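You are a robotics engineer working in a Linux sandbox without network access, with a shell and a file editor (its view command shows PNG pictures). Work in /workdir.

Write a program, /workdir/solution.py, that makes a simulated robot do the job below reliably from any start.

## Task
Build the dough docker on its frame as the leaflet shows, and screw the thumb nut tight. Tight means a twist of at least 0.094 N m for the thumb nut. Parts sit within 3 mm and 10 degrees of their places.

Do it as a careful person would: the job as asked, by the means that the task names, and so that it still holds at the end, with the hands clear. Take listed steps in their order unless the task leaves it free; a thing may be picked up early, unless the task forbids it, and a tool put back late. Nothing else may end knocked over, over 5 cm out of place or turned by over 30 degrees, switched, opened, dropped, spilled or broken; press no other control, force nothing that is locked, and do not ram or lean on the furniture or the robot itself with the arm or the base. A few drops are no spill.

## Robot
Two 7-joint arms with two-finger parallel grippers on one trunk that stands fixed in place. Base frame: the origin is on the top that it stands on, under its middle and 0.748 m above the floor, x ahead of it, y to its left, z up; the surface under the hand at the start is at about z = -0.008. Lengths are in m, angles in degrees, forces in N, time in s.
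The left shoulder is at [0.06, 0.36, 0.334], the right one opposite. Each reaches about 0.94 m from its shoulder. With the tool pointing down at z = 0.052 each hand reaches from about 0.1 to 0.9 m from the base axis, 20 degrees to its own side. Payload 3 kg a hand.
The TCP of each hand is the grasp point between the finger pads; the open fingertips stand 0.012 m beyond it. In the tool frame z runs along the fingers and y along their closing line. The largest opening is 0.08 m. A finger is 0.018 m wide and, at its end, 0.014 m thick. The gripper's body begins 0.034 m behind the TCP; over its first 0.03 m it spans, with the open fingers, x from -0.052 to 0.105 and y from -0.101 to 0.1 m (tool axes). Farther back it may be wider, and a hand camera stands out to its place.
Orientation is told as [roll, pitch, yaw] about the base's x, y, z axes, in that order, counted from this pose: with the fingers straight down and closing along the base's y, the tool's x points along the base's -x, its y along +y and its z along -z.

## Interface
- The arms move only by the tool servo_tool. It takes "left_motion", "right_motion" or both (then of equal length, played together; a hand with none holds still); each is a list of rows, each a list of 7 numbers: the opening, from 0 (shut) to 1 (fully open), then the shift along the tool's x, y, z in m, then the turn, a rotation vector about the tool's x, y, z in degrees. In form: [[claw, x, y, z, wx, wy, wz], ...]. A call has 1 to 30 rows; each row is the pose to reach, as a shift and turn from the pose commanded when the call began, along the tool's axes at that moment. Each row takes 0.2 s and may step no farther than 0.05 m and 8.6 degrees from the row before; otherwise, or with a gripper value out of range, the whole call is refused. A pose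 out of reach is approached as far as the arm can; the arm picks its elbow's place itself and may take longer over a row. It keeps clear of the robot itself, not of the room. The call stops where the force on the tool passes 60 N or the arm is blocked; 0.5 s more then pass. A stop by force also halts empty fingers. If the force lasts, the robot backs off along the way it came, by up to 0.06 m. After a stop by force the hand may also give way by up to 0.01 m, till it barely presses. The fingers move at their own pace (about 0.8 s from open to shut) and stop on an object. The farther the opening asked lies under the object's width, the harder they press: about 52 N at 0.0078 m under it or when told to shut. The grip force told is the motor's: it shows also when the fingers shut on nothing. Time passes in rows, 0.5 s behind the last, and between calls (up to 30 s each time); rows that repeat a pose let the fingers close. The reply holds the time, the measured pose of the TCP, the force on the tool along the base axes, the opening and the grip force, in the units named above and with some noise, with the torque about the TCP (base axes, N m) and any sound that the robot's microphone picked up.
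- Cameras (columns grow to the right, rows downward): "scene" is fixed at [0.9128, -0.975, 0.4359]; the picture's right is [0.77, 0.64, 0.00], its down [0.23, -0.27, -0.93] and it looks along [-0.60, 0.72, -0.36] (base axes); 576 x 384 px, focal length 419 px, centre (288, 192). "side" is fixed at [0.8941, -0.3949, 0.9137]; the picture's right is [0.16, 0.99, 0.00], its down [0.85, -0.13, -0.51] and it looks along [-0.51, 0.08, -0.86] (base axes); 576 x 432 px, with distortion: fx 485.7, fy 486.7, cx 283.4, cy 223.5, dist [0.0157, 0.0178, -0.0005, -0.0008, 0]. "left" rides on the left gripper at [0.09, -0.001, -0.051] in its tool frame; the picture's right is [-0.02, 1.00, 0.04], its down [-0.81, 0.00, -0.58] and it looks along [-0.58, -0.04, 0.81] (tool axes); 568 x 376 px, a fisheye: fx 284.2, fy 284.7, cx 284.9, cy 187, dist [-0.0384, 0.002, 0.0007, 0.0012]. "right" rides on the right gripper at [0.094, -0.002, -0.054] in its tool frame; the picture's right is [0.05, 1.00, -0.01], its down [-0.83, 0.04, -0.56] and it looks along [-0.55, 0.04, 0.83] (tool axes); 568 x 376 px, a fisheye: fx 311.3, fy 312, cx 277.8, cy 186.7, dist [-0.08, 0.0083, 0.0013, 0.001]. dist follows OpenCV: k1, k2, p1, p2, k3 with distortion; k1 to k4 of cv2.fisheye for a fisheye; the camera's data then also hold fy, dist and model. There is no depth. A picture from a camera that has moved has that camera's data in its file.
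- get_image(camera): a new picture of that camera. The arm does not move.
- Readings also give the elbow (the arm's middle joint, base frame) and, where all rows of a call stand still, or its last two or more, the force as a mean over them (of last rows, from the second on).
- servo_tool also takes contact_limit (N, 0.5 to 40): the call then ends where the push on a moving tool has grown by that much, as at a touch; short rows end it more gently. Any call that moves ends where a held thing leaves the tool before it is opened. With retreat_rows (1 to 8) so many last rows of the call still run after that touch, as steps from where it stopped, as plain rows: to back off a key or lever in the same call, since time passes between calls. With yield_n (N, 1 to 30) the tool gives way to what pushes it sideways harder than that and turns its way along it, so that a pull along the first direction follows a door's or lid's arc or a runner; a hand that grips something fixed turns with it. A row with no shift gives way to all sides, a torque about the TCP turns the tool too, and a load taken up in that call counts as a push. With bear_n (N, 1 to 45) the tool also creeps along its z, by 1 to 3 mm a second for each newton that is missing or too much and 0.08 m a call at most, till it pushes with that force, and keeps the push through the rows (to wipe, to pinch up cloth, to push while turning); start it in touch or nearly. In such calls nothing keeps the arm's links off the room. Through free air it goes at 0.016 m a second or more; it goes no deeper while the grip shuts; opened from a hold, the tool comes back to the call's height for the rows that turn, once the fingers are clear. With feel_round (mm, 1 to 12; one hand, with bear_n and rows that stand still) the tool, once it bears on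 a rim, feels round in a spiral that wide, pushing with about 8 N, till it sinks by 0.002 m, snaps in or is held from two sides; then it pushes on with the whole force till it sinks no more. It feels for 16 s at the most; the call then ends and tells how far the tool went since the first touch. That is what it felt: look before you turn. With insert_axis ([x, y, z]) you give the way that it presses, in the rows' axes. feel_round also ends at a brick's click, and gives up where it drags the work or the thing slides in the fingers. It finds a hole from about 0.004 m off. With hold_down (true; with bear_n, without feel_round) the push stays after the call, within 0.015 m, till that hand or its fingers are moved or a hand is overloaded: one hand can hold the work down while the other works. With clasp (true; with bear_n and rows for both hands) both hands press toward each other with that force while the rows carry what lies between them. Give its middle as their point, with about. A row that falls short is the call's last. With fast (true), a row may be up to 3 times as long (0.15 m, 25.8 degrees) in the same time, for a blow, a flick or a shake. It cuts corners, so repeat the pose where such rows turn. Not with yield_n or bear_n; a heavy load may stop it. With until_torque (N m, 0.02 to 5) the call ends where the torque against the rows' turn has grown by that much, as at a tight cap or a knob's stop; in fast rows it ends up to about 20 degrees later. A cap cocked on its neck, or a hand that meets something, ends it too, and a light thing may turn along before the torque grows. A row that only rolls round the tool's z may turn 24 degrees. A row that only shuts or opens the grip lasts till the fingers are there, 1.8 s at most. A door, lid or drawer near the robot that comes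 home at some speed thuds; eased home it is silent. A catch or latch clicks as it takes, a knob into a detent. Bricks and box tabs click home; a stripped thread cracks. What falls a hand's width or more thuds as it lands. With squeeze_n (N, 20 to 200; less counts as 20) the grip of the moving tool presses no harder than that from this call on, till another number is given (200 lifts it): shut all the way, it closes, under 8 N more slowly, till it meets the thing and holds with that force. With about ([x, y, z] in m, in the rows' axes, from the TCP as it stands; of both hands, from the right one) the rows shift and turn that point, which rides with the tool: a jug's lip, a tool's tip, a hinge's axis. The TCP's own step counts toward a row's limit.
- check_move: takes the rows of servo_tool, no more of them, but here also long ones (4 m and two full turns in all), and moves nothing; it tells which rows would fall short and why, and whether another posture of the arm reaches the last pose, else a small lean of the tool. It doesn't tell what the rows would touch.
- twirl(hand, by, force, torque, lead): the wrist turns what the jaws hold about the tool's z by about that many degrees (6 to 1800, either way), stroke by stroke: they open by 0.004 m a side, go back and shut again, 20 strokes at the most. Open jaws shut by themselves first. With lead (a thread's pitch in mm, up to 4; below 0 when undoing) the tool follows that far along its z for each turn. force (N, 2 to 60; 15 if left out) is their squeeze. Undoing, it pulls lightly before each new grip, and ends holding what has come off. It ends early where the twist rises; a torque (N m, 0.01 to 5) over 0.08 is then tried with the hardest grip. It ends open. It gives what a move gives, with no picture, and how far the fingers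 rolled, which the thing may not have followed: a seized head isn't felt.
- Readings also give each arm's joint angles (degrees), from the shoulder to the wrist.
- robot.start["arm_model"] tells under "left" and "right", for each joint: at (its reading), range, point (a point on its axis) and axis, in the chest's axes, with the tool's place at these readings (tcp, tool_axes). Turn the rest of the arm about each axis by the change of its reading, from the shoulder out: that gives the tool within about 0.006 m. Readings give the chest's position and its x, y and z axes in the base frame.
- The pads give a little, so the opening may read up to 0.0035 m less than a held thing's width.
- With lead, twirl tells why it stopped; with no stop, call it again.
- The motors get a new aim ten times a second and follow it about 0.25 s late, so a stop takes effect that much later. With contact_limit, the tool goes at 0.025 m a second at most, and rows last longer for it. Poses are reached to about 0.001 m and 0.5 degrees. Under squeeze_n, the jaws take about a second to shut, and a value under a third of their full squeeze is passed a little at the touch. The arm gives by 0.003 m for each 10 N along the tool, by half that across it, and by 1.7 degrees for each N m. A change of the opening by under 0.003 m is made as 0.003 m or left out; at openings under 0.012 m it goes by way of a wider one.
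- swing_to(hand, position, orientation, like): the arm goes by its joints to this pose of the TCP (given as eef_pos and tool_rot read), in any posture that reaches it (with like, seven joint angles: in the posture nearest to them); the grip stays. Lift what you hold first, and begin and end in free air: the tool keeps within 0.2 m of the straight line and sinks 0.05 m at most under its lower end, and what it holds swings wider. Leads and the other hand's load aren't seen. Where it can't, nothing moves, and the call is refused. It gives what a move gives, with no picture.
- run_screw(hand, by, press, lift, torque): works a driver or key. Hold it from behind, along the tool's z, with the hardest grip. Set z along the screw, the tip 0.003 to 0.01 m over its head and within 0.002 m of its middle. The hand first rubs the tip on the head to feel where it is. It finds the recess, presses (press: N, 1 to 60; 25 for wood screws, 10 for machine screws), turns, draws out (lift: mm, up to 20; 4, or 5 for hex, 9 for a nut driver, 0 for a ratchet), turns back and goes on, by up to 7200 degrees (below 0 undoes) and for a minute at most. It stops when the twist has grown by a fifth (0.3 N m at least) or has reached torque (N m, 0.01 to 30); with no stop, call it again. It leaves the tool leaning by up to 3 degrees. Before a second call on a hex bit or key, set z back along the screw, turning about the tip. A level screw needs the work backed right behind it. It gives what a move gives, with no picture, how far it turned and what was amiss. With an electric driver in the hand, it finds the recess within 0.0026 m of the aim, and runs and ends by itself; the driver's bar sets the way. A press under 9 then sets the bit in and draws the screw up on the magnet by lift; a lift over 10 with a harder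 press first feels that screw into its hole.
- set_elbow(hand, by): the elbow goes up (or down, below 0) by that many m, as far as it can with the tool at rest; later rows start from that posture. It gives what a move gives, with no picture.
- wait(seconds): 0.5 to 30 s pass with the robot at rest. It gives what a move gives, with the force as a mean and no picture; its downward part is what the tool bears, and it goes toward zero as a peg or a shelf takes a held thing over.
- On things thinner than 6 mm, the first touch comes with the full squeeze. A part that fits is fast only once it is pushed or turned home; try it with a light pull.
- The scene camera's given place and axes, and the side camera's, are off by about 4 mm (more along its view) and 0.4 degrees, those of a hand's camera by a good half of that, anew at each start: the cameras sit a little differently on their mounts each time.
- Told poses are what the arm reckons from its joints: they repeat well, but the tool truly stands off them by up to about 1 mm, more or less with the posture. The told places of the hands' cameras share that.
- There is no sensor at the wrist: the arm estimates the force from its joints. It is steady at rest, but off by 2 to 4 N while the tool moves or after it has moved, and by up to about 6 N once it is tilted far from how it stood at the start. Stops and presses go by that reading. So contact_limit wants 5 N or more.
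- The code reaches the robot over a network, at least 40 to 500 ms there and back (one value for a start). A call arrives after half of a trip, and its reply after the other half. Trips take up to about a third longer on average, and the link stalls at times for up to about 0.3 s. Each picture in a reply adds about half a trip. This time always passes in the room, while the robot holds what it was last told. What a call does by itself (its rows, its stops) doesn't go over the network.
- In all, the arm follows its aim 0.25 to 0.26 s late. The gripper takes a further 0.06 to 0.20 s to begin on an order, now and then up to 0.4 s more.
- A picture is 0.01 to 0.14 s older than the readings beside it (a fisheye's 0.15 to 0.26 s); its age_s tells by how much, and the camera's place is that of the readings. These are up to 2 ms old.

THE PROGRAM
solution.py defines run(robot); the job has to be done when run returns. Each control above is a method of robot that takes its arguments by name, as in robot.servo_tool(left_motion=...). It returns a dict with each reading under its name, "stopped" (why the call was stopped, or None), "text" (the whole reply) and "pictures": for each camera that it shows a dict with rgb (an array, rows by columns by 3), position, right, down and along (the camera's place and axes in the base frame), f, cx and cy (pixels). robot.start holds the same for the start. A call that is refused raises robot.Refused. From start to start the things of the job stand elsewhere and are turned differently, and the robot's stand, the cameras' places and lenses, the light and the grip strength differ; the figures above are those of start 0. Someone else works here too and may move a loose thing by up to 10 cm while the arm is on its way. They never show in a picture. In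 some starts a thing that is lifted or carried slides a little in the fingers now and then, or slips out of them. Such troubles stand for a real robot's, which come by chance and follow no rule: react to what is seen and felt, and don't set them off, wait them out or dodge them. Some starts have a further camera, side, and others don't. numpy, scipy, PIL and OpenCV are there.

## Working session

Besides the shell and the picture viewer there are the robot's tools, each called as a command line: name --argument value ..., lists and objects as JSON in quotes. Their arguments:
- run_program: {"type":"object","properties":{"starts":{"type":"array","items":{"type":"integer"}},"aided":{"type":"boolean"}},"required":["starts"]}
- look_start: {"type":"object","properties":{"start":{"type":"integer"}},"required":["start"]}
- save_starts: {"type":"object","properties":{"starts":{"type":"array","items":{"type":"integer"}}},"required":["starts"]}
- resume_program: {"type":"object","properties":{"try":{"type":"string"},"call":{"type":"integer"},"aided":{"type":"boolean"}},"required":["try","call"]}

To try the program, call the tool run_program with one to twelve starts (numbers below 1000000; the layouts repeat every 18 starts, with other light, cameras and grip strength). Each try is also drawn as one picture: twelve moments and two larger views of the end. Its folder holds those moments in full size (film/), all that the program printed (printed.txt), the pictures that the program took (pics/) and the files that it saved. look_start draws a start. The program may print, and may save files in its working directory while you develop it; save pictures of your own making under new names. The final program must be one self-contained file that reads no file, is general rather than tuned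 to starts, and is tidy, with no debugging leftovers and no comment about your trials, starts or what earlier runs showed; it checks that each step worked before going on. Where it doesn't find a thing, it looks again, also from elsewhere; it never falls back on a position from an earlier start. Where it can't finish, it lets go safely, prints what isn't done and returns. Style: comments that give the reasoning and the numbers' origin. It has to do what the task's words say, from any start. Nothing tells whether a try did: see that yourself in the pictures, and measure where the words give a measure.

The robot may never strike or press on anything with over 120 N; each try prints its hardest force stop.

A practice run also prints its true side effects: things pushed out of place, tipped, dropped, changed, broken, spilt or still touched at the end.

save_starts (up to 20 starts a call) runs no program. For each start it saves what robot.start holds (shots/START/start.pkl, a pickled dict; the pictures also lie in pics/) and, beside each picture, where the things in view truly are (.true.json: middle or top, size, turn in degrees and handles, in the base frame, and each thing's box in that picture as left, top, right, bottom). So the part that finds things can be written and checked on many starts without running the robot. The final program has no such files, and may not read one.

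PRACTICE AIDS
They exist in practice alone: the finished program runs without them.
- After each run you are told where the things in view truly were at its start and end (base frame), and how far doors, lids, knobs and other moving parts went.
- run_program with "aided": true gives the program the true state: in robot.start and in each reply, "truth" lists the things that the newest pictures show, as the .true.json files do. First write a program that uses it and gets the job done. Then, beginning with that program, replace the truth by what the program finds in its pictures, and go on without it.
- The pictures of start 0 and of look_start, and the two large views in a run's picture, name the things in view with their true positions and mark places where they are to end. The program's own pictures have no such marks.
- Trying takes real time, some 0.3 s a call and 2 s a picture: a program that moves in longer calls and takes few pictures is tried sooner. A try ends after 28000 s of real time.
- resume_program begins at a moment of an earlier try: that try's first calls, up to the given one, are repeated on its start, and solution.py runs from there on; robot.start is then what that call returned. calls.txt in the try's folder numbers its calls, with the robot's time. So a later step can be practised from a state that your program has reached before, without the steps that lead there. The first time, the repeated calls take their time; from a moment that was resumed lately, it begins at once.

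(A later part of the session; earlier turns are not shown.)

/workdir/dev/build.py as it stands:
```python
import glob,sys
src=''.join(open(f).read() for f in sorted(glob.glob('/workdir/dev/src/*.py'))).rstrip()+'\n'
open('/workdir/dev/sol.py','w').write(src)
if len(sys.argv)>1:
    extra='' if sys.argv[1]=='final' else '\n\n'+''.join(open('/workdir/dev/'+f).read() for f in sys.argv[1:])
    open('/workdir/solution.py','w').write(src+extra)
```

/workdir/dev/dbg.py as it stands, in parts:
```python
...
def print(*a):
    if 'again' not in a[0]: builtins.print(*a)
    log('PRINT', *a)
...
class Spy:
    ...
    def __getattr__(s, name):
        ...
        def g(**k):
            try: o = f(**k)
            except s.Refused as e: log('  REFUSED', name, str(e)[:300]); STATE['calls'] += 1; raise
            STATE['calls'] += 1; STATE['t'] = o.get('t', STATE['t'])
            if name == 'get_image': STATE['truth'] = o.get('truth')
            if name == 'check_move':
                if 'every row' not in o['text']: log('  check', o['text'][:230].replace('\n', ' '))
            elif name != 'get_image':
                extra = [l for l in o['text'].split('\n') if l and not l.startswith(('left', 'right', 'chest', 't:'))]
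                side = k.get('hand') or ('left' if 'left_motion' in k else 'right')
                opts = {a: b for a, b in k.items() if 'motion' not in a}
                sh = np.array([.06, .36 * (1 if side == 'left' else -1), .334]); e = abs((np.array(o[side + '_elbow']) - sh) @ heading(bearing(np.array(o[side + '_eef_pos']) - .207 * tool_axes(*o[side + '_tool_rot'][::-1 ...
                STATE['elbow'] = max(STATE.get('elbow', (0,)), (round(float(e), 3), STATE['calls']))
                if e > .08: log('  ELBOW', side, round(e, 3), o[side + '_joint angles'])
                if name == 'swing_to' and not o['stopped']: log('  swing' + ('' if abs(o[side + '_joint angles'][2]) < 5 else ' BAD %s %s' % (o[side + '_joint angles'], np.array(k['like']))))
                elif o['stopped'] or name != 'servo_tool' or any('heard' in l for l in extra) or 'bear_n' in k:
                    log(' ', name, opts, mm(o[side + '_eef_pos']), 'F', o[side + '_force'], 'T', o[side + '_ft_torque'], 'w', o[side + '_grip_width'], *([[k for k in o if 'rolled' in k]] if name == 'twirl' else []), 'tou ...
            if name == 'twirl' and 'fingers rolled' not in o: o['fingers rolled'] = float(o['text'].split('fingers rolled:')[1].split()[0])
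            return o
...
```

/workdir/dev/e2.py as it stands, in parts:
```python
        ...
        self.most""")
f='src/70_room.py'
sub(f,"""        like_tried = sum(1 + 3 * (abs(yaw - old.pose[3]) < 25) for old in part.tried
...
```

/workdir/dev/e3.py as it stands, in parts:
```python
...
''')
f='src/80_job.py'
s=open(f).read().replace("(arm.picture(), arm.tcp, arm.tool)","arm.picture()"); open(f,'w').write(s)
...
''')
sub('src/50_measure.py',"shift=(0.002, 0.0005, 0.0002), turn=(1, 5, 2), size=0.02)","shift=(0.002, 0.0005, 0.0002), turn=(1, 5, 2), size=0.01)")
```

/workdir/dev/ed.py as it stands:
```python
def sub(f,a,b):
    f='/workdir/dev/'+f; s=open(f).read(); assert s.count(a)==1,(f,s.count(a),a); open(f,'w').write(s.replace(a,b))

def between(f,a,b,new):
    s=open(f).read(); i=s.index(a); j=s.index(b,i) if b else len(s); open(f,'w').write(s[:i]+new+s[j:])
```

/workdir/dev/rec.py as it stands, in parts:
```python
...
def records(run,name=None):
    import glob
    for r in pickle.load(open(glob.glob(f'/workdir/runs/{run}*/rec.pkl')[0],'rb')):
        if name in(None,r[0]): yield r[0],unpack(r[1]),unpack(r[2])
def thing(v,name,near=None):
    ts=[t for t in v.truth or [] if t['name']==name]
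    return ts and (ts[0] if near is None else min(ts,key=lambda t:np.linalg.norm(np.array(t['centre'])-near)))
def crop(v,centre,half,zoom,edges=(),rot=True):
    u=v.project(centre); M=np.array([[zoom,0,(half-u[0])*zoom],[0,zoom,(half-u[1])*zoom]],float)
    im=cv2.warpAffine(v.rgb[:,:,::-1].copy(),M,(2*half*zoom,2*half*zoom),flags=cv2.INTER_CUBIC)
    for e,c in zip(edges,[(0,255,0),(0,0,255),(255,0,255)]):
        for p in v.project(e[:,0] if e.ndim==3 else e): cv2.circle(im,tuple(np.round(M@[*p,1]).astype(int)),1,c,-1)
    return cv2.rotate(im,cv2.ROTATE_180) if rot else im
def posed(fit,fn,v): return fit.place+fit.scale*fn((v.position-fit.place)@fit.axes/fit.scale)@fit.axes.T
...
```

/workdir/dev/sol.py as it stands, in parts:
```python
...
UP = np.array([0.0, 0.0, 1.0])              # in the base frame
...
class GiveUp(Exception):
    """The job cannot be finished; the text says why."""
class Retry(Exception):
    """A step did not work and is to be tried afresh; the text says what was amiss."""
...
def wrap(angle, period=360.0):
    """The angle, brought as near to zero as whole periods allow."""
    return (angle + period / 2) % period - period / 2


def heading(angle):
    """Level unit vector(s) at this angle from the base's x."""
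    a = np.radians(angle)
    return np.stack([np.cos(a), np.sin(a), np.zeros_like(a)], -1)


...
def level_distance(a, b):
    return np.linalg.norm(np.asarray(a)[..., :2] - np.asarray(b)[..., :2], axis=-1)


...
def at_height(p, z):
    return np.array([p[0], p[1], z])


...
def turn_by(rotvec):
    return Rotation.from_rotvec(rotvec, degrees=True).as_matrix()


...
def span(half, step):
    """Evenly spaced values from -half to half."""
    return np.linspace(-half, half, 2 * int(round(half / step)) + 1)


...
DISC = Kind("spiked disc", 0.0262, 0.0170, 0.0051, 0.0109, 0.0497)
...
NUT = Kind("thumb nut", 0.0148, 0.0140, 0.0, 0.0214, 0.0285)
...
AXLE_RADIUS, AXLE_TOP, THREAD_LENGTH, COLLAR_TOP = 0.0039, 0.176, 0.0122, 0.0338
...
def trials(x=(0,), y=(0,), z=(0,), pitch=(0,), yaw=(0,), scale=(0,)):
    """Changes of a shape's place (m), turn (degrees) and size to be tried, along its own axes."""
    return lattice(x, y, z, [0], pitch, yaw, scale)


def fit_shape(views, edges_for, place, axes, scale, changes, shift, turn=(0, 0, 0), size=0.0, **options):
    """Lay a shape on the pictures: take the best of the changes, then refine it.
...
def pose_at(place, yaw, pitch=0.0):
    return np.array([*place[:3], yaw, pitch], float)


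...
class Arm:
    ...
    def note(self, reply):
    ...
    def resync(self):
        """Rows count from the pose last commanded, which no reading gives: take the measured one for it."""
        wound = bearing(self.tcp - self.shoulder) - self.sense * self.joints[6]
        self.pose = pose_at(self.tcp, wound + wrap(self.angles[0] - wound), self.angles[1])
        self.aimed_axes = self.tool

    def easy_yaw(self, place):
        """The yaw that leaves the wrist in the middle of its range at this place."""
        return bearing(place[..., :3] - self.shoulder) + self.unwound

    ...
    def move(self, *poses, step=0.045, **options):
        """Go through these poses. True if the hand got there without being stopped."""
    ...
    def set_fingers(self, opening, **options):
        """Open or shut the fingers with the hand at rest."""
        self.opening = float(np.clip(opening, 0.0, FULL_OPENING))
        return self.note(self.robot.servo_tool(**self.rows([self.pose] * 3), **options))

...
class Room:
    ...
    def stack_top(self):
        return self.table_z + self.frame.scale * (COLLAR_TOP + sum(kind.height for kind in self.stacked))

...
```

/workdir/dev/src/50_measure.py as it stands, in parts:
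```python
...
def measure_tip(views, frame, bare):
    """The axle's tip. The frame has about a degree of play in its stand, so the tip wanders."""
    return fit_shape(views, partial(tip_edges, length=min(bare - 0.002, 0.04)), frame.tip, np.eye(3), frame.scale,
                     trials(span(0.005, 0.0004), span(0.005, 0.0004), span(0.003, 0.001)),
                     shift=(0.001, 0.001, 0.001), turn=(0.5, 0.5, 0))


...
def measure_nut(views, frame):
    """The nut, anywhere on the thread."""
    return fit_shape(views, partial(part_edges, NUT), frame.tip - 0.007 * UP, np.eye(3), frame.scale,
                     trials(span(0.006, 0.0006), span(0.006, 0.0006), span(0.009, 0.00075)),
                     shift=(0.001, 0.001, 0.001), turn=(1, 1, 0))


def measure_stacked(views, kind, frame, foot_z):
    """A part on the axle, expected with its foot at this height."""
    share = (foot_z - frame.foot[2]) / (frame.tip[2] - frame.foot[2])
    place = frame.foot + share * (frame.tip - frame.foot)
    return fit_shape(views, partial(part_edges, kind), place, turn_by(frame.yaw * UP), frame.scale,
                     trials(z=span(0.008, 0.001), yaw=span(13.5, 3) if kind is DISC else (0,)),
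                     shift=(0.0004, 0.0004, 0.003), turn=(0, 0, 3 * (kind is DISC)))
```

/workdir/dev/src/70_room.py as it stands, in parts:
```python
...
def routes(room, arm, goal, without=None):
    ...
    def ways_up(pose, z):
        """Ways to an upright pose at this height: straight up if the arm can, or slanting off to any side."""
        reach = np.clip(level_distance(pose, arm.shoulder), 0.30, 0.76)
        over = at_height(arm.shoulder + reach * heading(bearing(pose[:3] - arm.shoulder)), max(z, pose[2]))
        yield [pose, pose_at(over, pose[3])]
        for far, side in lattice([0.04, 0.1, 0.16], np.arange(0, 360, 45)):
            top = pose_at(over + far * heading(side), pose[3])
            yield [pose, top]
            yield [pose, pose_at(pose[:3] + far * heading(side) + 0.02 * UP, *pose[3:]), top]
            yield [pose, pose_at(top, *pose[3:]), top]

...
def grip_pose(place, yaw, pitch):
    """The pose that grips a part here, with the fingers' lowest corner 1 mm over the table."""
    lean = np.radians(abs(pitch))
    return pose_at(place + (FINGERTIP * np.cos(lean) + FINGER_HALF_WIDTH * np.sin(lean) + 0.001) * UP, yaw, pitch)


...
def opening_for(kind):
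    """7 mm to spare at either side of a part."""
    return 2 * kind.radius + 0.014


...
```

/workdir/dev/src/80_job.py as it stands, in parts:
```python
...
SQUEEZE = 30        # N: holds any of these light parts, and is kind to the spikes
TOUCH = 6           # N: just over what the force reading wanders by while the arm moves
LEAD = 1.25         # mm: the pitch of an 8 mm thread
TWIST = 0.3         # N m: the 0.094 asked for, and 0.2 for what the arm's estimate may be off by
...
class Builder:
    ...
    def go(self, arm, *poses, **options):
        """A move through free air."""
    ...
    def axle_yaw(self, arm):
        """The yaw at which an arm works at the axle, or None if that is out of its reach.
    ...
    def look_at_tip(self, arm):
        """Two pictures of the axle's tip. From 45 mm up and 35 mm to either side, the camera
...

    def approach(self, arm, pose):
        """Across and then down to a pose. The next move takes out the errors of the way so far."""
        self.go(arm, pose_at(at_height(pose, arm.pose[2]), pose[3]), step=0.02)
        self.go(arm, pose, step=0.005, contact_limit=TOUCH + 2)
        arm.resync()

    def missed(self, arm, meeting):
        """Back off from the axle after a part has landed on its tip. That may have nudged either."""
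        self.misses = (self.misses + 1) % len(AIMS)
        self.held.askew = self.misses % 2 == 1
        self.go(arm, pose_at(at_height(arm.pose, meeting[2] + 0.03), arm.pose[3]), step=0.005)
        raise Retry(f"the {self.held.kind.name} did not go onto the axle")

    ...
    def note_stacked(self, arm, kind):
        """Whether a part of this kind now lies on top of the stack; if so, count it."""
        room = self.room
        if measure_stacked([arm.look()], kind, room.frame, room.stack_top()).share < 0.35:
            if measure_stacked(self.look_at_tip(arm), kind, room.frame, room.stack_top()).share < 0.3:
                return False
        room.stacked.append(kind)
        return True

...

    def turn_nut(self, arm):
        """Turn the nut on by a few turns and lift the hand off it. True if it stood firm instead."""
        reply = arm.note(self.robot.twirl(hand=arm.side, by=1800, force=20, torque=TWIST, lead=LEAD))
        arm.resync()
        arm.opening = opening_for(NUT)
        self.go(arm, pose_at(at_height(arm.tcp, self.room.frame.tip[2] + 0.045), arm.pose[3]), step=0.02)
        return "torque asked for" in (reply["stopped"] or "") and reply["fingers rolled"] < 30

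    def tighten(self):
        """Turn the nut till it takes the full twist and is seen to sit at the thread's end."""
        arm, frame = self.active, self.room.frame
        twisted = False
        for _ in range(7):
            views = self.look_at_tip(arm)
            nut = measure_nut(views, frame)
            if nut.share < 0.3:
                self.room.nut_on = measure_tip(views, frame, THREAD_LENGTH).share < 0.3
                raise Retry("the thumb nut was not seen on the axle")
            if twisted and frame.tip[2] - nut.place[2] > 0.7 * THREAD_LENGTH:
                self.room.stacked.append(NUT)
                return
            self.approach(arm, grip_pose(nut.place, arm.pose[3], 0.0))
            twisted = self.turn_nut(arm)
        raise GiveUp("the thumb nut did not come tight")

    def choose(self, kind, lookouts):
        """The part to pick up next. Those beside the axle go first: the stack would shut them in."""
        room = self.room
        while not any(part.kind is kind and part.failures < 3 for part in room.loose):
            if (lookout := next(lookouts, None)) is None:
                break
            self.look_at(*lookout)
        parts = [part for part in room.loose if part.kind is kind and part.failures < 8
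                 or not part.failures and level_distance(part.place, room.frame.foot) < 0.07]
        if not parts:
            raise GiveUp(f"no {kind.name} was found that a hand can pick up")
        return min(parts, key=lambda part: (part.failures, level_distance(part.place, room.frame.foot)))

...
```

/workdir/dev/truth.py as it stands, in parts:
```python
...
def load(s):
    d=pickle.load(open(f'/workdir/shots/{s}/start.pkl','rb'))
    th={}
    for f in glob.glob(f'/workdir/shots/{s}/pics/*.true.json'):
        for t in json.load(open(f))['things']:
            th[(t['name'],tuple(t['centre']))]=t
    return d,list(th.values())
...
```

```bash
cd /workdir/runs; for s in 128 129 133 127; do echo == $s; grep -E "NUTTRY|PRINT|twirl|\] nut|REFUSED|over \[" 021_start$s/log.txt | sed "s/{'hand[^}]*}//; s/the commanded pose is now.*//; s/\['fingers rolled'\]//" | cut -c1-260 | awk '!/PRINT|REFUSED/||p++<3' | head -17; done
```

```text
== 128
[85 146] over [ 0.5  1.6 -4.8]
[90 158] NUTTRY (4.5, 0) [-0.3 -0.5 -0.3] -0.5 (7 N) -0.4 (6 N) frame up 0.8 1
[100 173] over [ 1.  -0.3 -2.9]
[105 185] NUTTRY (0, 3) [-0.2 -0.6 -0. ] 1.9 (7 N) 4.5 (1 N) frame up 0.7 1
[113 196] PRINT Trying again: the thumb nut has slid in the fingers.
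[143 237] over [ 0.6  0.6 -6.3]
[148 250] NUTTRY (0, -2) [ 0.1 -0.5  3.4] 4.9 (10 N) 4.8 (10 N) frame up 0.3 0
[158 265] over [ 1.1  0.5 -2.1]
[163 278] NUTTRY (0, 0) [-0.8 -0.8  5.1] 5.2 (10 N) 5.0 (7 N) frame up 0.2 0
[173 293] over [ 0.1  0.2 -3.2]
[178 306] NUTTRY (0, 0) [-0.1 -0.3  4.6] 4.8 (8 N) 4.7 (7 N) frame up 0.6 0
[188 320] over [ 0.4  0.5 -3.4]
[191 393]   twirl  [ 392.8 -166.2  175.2] F [0.8, 1.3, 1.2] T [-0.26, 0.03, -0.25] w 0.0444  fingers rolled: 1050.0 | strokes: 7
[192 394] PRINT Trying again: the right hand has no way to the axle.
[192 394] PRINT Trying again: the right hand has no way to the axle.
== 129
[79 141] over [ 0.1 -0.5 -5.6]
[84 153] NUTTRY (4.5, 0) [-0.7  0.1 -0.2] 2.5 (3 N) 2.7 (0 N) frame up 7.7 2
[86 225]   twirl  [429.5 201.8 176.9] F [0.1, 0.9, -0.3] T [-0.04, 0.09, 0.05] w 0.0452  fingers rolled: 1160.0 | strokes: 7
[95 238] nut [428.8 200.5 164.3] k 0.997 share 0.60 thumb nut true-fit [ 0.2  0.5 -0.3] tilt 0 depth 6.0 TRUE depth 7.0 yaw 58.0 frame yaw -138.0 tilt 0
[98 308]   twirl  [426.9 200.6 175. ] F [0.0, 0.0, -0.6] T [-0.03, -0.05, -0.06] w 0.0446  fingers rolled: 1050.0 | strokes: 7
[107 321] nut [427.2 200.5 160.9] k 0.997 share 0.58 thumb nut true-fit [-0.2 -0.5 -0.9] tilt 1 depth 9.4 TRUE depth 11.0 yaw 89.0 frame yaw -138.0 tilt 1
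[110 364]   twirl  [427.9 200.3 173.2] F [-0.3, 1.0, -0.3] T [-0.12, -0.07, -0.08] w 0.0445  fingers rolled: 348.0 | strokes: 5 | stopped: the twist at the wrist rose to the torque asked for
[116 369] nut [429.7 195.5 159.7] k 0.997 share 0.55 thumb nut true-fit [ 0.3 -0.5 -0.7] tilt 1 depth 10.6 TRUE depth 12.0 yaw 127.0 frame yaw -138.0 tilt 1
[119 387]   twirl  [429.8 195.7 173. ] F [1.8, 1.8, 0.3] T [-0.26, 0.16, 0.03] w 0.0448  fingers rolled: 8.0 | strokes: 2 | stopped: the twist at the wrist rose to the torque asked for
[125 392] nut [429.5 195.4 159.7] k 0.997 share 0.55 thumb nut true-fit [ 0.5 -0.4 -0.7] tilt 1 depth 10.6 TRUE depth 12.0 yaw 131.0 frame yaw -138.0 tilt 1
[125 392] PRINT Done: all parts are on the axle, and the thumb nut is tight.
== 133
[79 148] over [-0.4 -0.2 -5.2]
[84 161] NUTTRY (4.5, 0) [-0.7  0.   0.1] 0.0 (10 N) 0.5 (7 N) frame up 0.2 1
[94 177] over [ 1.  -1.1 -2.2]
[99 190] NUTTRY (0, 3) [-0.3  0.7  0.5] 0.3 (7 N) 0.3 (7 N) frame up -0.1 1
[109 207] over [ 0.6 -0.2 -3.3]
[114 220] NUTTRY (-2.5, 0) [1.1 0.1 3.7] 4.0 (6 N) 3.7 (10 N) frame up 0.1 1
[124 236] over [-0.5  0.2 -3.7]
[129 249] NUTTRY (0, -2) [-0.3  0.6  3.6] 3.8 (7 N) 3.5 (8 N) frame up 0.2 0
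[139 266] over [ 0.9 -1.1 -3.6]
[144 279] NUTTRY (0, 0) [-0.4  0.2  3.7] 3.9 (8 N) 3.6 (7 N) frame up 0.1 0
[155 297] over [-0.3  0.3 -6. ]
[160 310] NUTTRY (0, 0) [-0.2  0.4  3. ] 3.1 (5 N) 2.9 (7 N) frame up 0.7 1
[170 326] over [ 0.2 -0.  -4. ]
[173 398]   twirl  [402.3 336.4 165.9] F [-2.9, -2.3, 3.2] T [0.35, -0.39, 0.07] w 0.0422  fingers rolled: 1040.0 | strokes: 7
[174 399] PRINT Trying again: the left hand has no way to the axle.
[174 399] PRINT Trying again: the left hand has no way to the axle.
[174 399] PRINT Trying again: the left hand has no way to the axle.
== 127
[60 126] over [ 1.4 -0.9 -6.3]
[65 140] NUTTRY (4.5, 0) [-0.8  0.2  0.3] 0.3 (7 N) 0.8 (6 N) frame up 0.4 1
[75 159] over [ 1.  -0.6 -2.2]
[80 173] NUTTRY (0, 3) [-0.5  0.1 -0.2] -0.1 (10 N) 0.3 (7 N) frame up 0.9 1
[90 192] over [ 1.4 -0.7 -2.4]
[95 206] NUTTRY (-2.5, 0) [-0.9  0.5 -0.2] 0.2 (6 N) -0.1 (8 N) frame up -0.2 0
[105 225] over [ 0.6 -0.3 -3.1]
[110 239] NUTTRY (0, -2) [-0.5  0.2  3.1] 3.2 (8 N) 3.1 (9 N) frame up -0.2 0
[118 253] PRINT Trying again: the thumb nut has slid in the fingers.
[146 304] over [ 1.1 -0.6 -5.5]
[151 318] NUTTRY (0, 0) [-0.4  0.1  3.4] 3.6 (9 N) 3.5 (8 N) frame up -0.2 0
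[161 337] over [ 0.5 -0.2 -2.7]
[164 412]   twirl  [407.3 173.7 181. ] F [0.3, -2.2, 0.1] T [0.17, 0.06, 0.08] w 0.045  fingers rolled: 1020.0 | strokes: 7
[173 428] nut [406.9 175.1 168. ] k 0.999 share 0.65 thumb nut true-fit [ 0.1 -0.1 -1. ] tilt 0 depth 6.1 TRUE depth 7.0 yaw -81.0 frame yaw -141.0 tilt 0
[176 501]   twirl  [406.1 173.5 177.6] F [-0.8, -1.9, -1.0] T [0.2, -0.1, -0.04] w 0.0446  fingers rolled: 1060.0 | strokes: 7
[185 517] nut [407.4 172.2 164.2] k 0.999 share 0.66 thumb nut true-fit [ 0.6 -0.2 -0.2] tilt 0 depth 9.9 TRUE depth 10.0 yaw -61.0 frame yaw -142.0 tilt 0
[188 562]   twirl  [407.6 172.3 176.7] F [-0.2, -0.4, -1.2] T [0.12, -0.07, 0.05] w 0.0456  fingers rolled: 266.0 | strokes: 5 | stopped: the twist at the wrist rose to the torque asked for
```

```bash
cd /workdir/runs; grep -E "twirl|\] nut" 021_start127/log.txt | sed "s/{'hand[^}]*}//; s/the commanded pose is now.*//; s/\['fingers rolled'\]//" | cut -c1-260 | tail -10; python3 - <<'E'
import json,glob
f=sorted(glob.glob('/workdir/runs/021_start127/pics/*.json'))[-1]; print(f, list(json.load(open(f)))[:20])
E
tail -3 021_start127/calls.txt | cut -c1-200
```

```text
[194 569] nut [407.6 172.7 163.4] k 0.999 share 0.67 thumb nut true-fit [ 0.4 -0.7 -0.4] tilt 1 depth 10.7 TRUE depth 12.0 yaw 41.0 frame yaw -141.0 tilt 1
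[197 632]   twirl  [407.7 172.4 176.3] F [-0.6, -0.4, 0.3] T [-0.05, -0.1, -0.09] w 0.0446  fingers rolled: 267.0 | strokes: 8 | stopped: the twist at the wrist rose to the torque asked for
[205 644] nut [406.6 172.8 163.6] k 0.999 share 0.72 thumb nut true-fit [ 0.4 -0.8 -0.6] tilt 0 depth 10.5 TRUE depth 11.0 yaw 38.0 frame yaw -141.0 tilt 0
[208 695]   twirl  [406.  172.4 175.9] F [0.2, -1.5, 0.8] T [0.41, 0.04, -0.04] w 0.0445  fingers rolled: 223.0 | strokes: 6 | stopped: the twist at the wrist rose to the torque asked for
[214 702] nut [405.1 170.3 163.2] k 0.999 share 0.62 thumb nut true-fit [-0.1 -0.3 -0.2] tilt 0 depth 10.9 TRUE depth 11.0 yaw 38.0 frame yaw -141.0 tilt 0
[217 748]   twirl  [405.2 170.1 176.4] F [0.2, -0.4, 0.3] T [0.08, -0.13, -0.12] w 0.0441  fingers rolled: 186.0 | strokes: 5 | stopped: the twist at the wrist rose to the torque asked for
[223 755] nut [405.5 168.7 163. ] k 0.999 share 0.65 thumb nut true-fit [-0.5  0.3 -1. ] tilt 1 depth 11.1 TRUE depth 13.0 yaw 39.0 frame yaw -142.0 tilt 1
[226 779]   twirl  [407.  168.9 176.2] F [-0.4, -0.3, 0.9] T [0.03, -0.15, -0.07] w 0.0441  fingers rolled: 64.0 | strokes: 3 | stopped: the twist at the wrist rose to the torque asked for
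[234 791] nut [405.1 168.4 163.3] k 0.999 share 0.66 thumb nut true-fit [-0.1 -0.4 -1.3] tilt 1 depth 10.8 TRUE depth 13.0 yaw 41.0 frame yaw -142.0 tilt 1
[237 815]   twirl  [405.4 168.8 176.3] F [0.0, -1.5, 0.3] T [0.19, 0.08, -0.15] w 0.0448  fingers rolled: 65.0 | strokes: 3 | stopped: the twist at the wrist rose to the torque asked for
/workdir/runs/021_start127/pics/276_left.json ['position', 'right', 'down', 'along', 'f', 'cx', 'cy', 'fy', 'dist', 'model', 'age_s']
240 820.7 s servo_tool
241 824.5 s servo_tool
242 825.9 s servo_tool
```

```bash
cd /workdir/dev; cat > t_fr.py <<'E'
from rec import *; import sys
for run in sys.argv[1:]:
    out=[];first=None;last=None
    for n,a,fit in records(run):
        if n not in('measure_tip','measure_nut','measure_frame'): continue
        v=a[0][-1]; t=thing(v,'docker frame')
        if not t: continue
        if first is None: first=t
        d=(np.array(t['centre'])-first['centre'])@turn_by(first['yaw']*UP)*1e3
        e='%s(%.0f,%.0f,%.0f y%d t%d)'%(n[8],*d,wrap(t['yaw']-first['yaw']),t['tilt'])
        if e!=last: out.append(e)
        last=e
    print(run,*out)
E
python3 t_fr.py 021_start127 021_start129 018_start112 018_start114 018_start125; ls ../runs/021_start127/film | tr '\n' ' '
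```

```text
021_start127 f(0,0,0 y0 t0) t(0,0,0 y0 t0) t(-1,-1,0 y1 t1) t(-1,1,0 y-1 t1) t(3,0,0 y0 t0) t(5,-0,0 y0 t0) n(5,-0,0 y0 t0) n(6,-0,0 y-1 t0) n(6,-0,0 y0 t1) n(7,1,0 y0 t0) n(10,1,0 y0 t0) n(11,0,0 y-1 t1)
021_start129 f(0,0,0 y0 t0) t(0,0,0 y0 t0) n(5,-0,0 y0 t0) n(6,-0,0 y0 t1) n(8,1,0 y0 t1)
018_start112 f(0,0,0 y0 t0) t(0,0,0 y0 t0) t(-1,1,0 y0 t1) t(-2,1,0 y0 t1) t(0,0,0 y0 t1) t(0,0,0 y0 t0) t(0,0,0 y0 t1) t(-1,1,0 y0 t1) t(-1,-0,0 y0 t1) t(-2,1,0 y0 t1) n(-1,-0,0 y0 t0)
018_start114 f(0,0,0 y0 t0) t(0,0,0 y0 t0) t(-1,-0,0 y0 t0) t(-1,-0,0 y-1 t1) n(-1,-0,0 y0 t0) n(1,1,0 y-1 t1)
018_start125 f(0,0,0 y0 t0) t(0,0,0 y0 t0) t(0,0,0 y0 t1) t(-1,1,0 y0 t1) t(0,0,0 y0 t1) t(-1,1,0 y0 t1) t(0,0,0 y0 t1) t(-1,1,0 y0 t1) n(-1,-1,0 y0 t0) n(0,0,0 y0 t0) n(-1,1,0 y0 t0) n(-1,1,0 y0 t1)
00_0s.png 01_21s.png 02_46s.png 03_72s.png 04_103s.png 05_132s.png 06_170s.png 07_216s.png 08_272s.png 09_341s.png 10_632s.png 11_826s.png 
```

```bash
cd /workdir/dev; cat > v3.py <<'E'
from rec import *
R=list(records('021_start127')); fr=[r for r in R if r[0]=='measure_frame'][0][2]
ims=[cv2.imread('/workdir/runs/021_start127/film/'+n) for n in('00_0s.png','11_826s.png')]; print(ims[0].shape)
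t=[]
for r in ([r for r in R if r[0]=='measure_tip'][0],[r for r in R if r[0]=='measure_nut'][-1]):
    v=r[1][0][0]; t.append(crop(v,fr.place+.04*UP+.03*fr.axes[:,0],90,3,[posed(fr,frame_edges,v)]))
cv2.imwrite('/workdir/view/a.png',np.hstack(t))
E
python3 v3.py
```

```text
(400, 640, 3)
```

View /workdir/view/a.png

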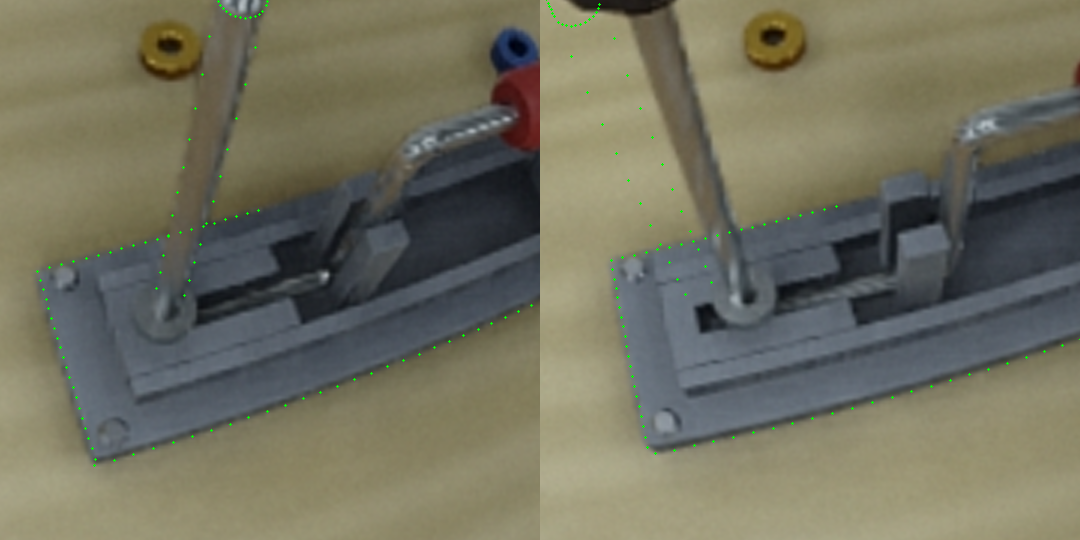

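```bash
cd /workdir/dev
cat > e4.py <<'E'
from ed import *
f='src/80_job.py'
between(f,'    def approach(','    def missed(','''    def approach(self, arm, pose):
        """Across and then down to a pose. Each move takes out the errors of the one before."""
        self.go(arm, pose_at(at_height(pose, arm.pose[2]), pose[3]), step=0.02)
        arm.resync()
        self.go(arm, pose, step=0.005, contact_limit=TOUCH + 2)
        arm.resync()

''')
between(f,'    def turn_nut(','    def choose(','''    def turn_nut(self, arm):
        """Turn the nut on by a few turns and lift the hand off it. True if it took the full twist."""
        reply = arm.note(self.robot.twirl(hand=arm.side, by=1800, force=20, torque=TWIST, lead=LEAD))
        arm.resync()
        arm.opening = opening_for(NUT)
        over = at_height(arm.tcp, self.room.frame.tip[2] + 0.045)
        self.go(arm, pose_at(over, arm.pose[3]), step=0.02)
        self.go(arm, pose_at(over, self.axle_yaw(arm)))
        return "torque asked for" in (reply["stopped"] or "")

    def tighten(self):
        """Turn the nut till it has taken the full twist twice running and is seen at the thread's end."""
        arm, frame = self.active, self.room.frame
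        twists = 0
        for _ in range(8):
            views = self.look_at_tip(arm)
            nut = measure_nut(views, frame)
            if nut.share < 0.3:
                self.room.nut_on = measure_tip(views, frame, THREAD_LENGTH).share < 0.3
                raise Retry("the thumb nut was not seen on the axle")
            frame.tip = at_height(nut.place, frame.tip[2])
            if twists > 1 and frame.tip[2] - nut.place[2] > 0.7 * THREAD_LENGTH:
                self.room.stacked.append(NUT)
                return
            grip = grip_pose(nut.place, arm.pose[3], 0.0)
            self.approach(arm, grip)
            if level_distance(nut.place, frame.foot) > 0.003:
                # Turning has walked the frame along the slot in its stand: draw it back by the nut.
                arm.set_fingers(0.0, squeeze_n=SQUEEZE)
                grip[:2] = frame.foot[:2]
            arm.move(grip, step=0.001, contact_limit=TOUCH)
            twists = twists + 1 if self.turn_nut(arm) else 0
        raise GiveUp("the thumb nut did not come tight")

''')
f='src/70_room.py'
sub(f,"""        yield [pose, pose_at(over, pose[3])]
""","""        yaw = np.clip(pose[3], arm.easy_yaw(over) - 144, arm.easy_yaw(over) + 144)
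        yield [pose, pose_at(over, yaw)]
""")
sub(f,"top = pose_at(over + far * heading(side), pose[3])","top = pose_at(over + far * heading(side), yaw)")
f='src/50_measure.py'
sub(f,"trials(span(0.006, 0.0006), span(0.006, 0.0006), span(0.009, 0.00075))","trials(span(0.009, 0.0006), span(0.009, 0.0006), span(0.009, 0.00075))")
sub(f,'''"""A part on the axle, expected with its foot at this height."""''','''"""A part on the axle, with its foot at this height or, if it has stuck on the way, higher.
    The frame may have slid a little toward its handle."""''')
sub(f,"""    return fit_shape(views, partial(part_edges, kind), place, turn_by(frame.yaw * UP), frame.scale,
                     trials(z=span(0.008, 0.001), yaw=span(13.5, 3) if kind is DISC else (0,)),
                     shift=(0.0004, 0.0004, 0.003),""","""    changes = trials(x=0.002 + span(0.003, 0.001), z=np.arange(-0.005, frame.tip[2] - foot_z, 0.001),
                     yaw=span(13.5, 3) if kind is DISC else (0,))
    return fit_shape(views, partial(part_edges, kind), place, turn_by(frame.yaw * UP), frame.scale, changes,
                     shift=(0.0006, 0.0006, 0.003),""")
E
python3 e4.py; python3 build.py dbg.py; python3 lint.py; cat > t_st.py <<'E'
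from rec import *
for run in ('018_start112','018_start114','018_start125'):
    R=list(records(run,'measure_stacked')); pos=[];neg=[];dz=[]
    for i,(n,a,fit) in enumerate(R):
        f=measure_stacked(*a); pos.append(f.share); dz.append((f.place[2]-a[3])*1e3)
        if i+1<len(R): b=R[i+1][1]; neg.append(measure_stacked(a[0],b[1],a[2],b[3]).share)
    print(run,np.array(pos)*100//1,np.array(neg)*100//1,np.round(dz),sep='\n ')
E
python3 t_st.py
```

```text
1610 lines
018_start112
 [61. 79. 84. 74. 80. 73. 83. 57. 83. 58. 86. 56. 85.]
 [18. 24. 22. 17. 22. 16. 17. 14. 12. 19. 13. 11.]
 [-1. -2.  0. -2.  2. -2. -0. -0. -0. -3. -1. -1. -2.]
018_start114
 [60. 82. 88. 68. 88. 62. 84. 59. 86. 55. 85. 53. 85.]
 [15. 31. 25. 21. 21. 18. 20. 18. 13. 19. 13. 14.]
 [ 2. -2.  1. -2. -1. -3. -1. -1. -1. -2. -1. -3. -2.]
018_start125
 [74. 74. 76. 66. 85. 62. 77. 64. 81. 59. 74. 57. 73.]
 [13. 15. 25. 19. 19. 15. 16. 14. 15. 20. 10. 18.]
 [-0.  2.  2.  2.  2.  2.  2.  2.  2.  2.  1.  2.  1.]
```

```bash
cd /workdir/dev; python3 - <<'E'
from ed import *
f='src/80_job.py'
sub(f,"room.stack_top()).share < 0.35:","room.stack_top()).share < 0.4:")
sub(f,"room.stack_top()).share < 0.3:","room.stack_top()).share < 0.35:")
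E
python3 build.py dbg.py
```

```text
(no output)
```

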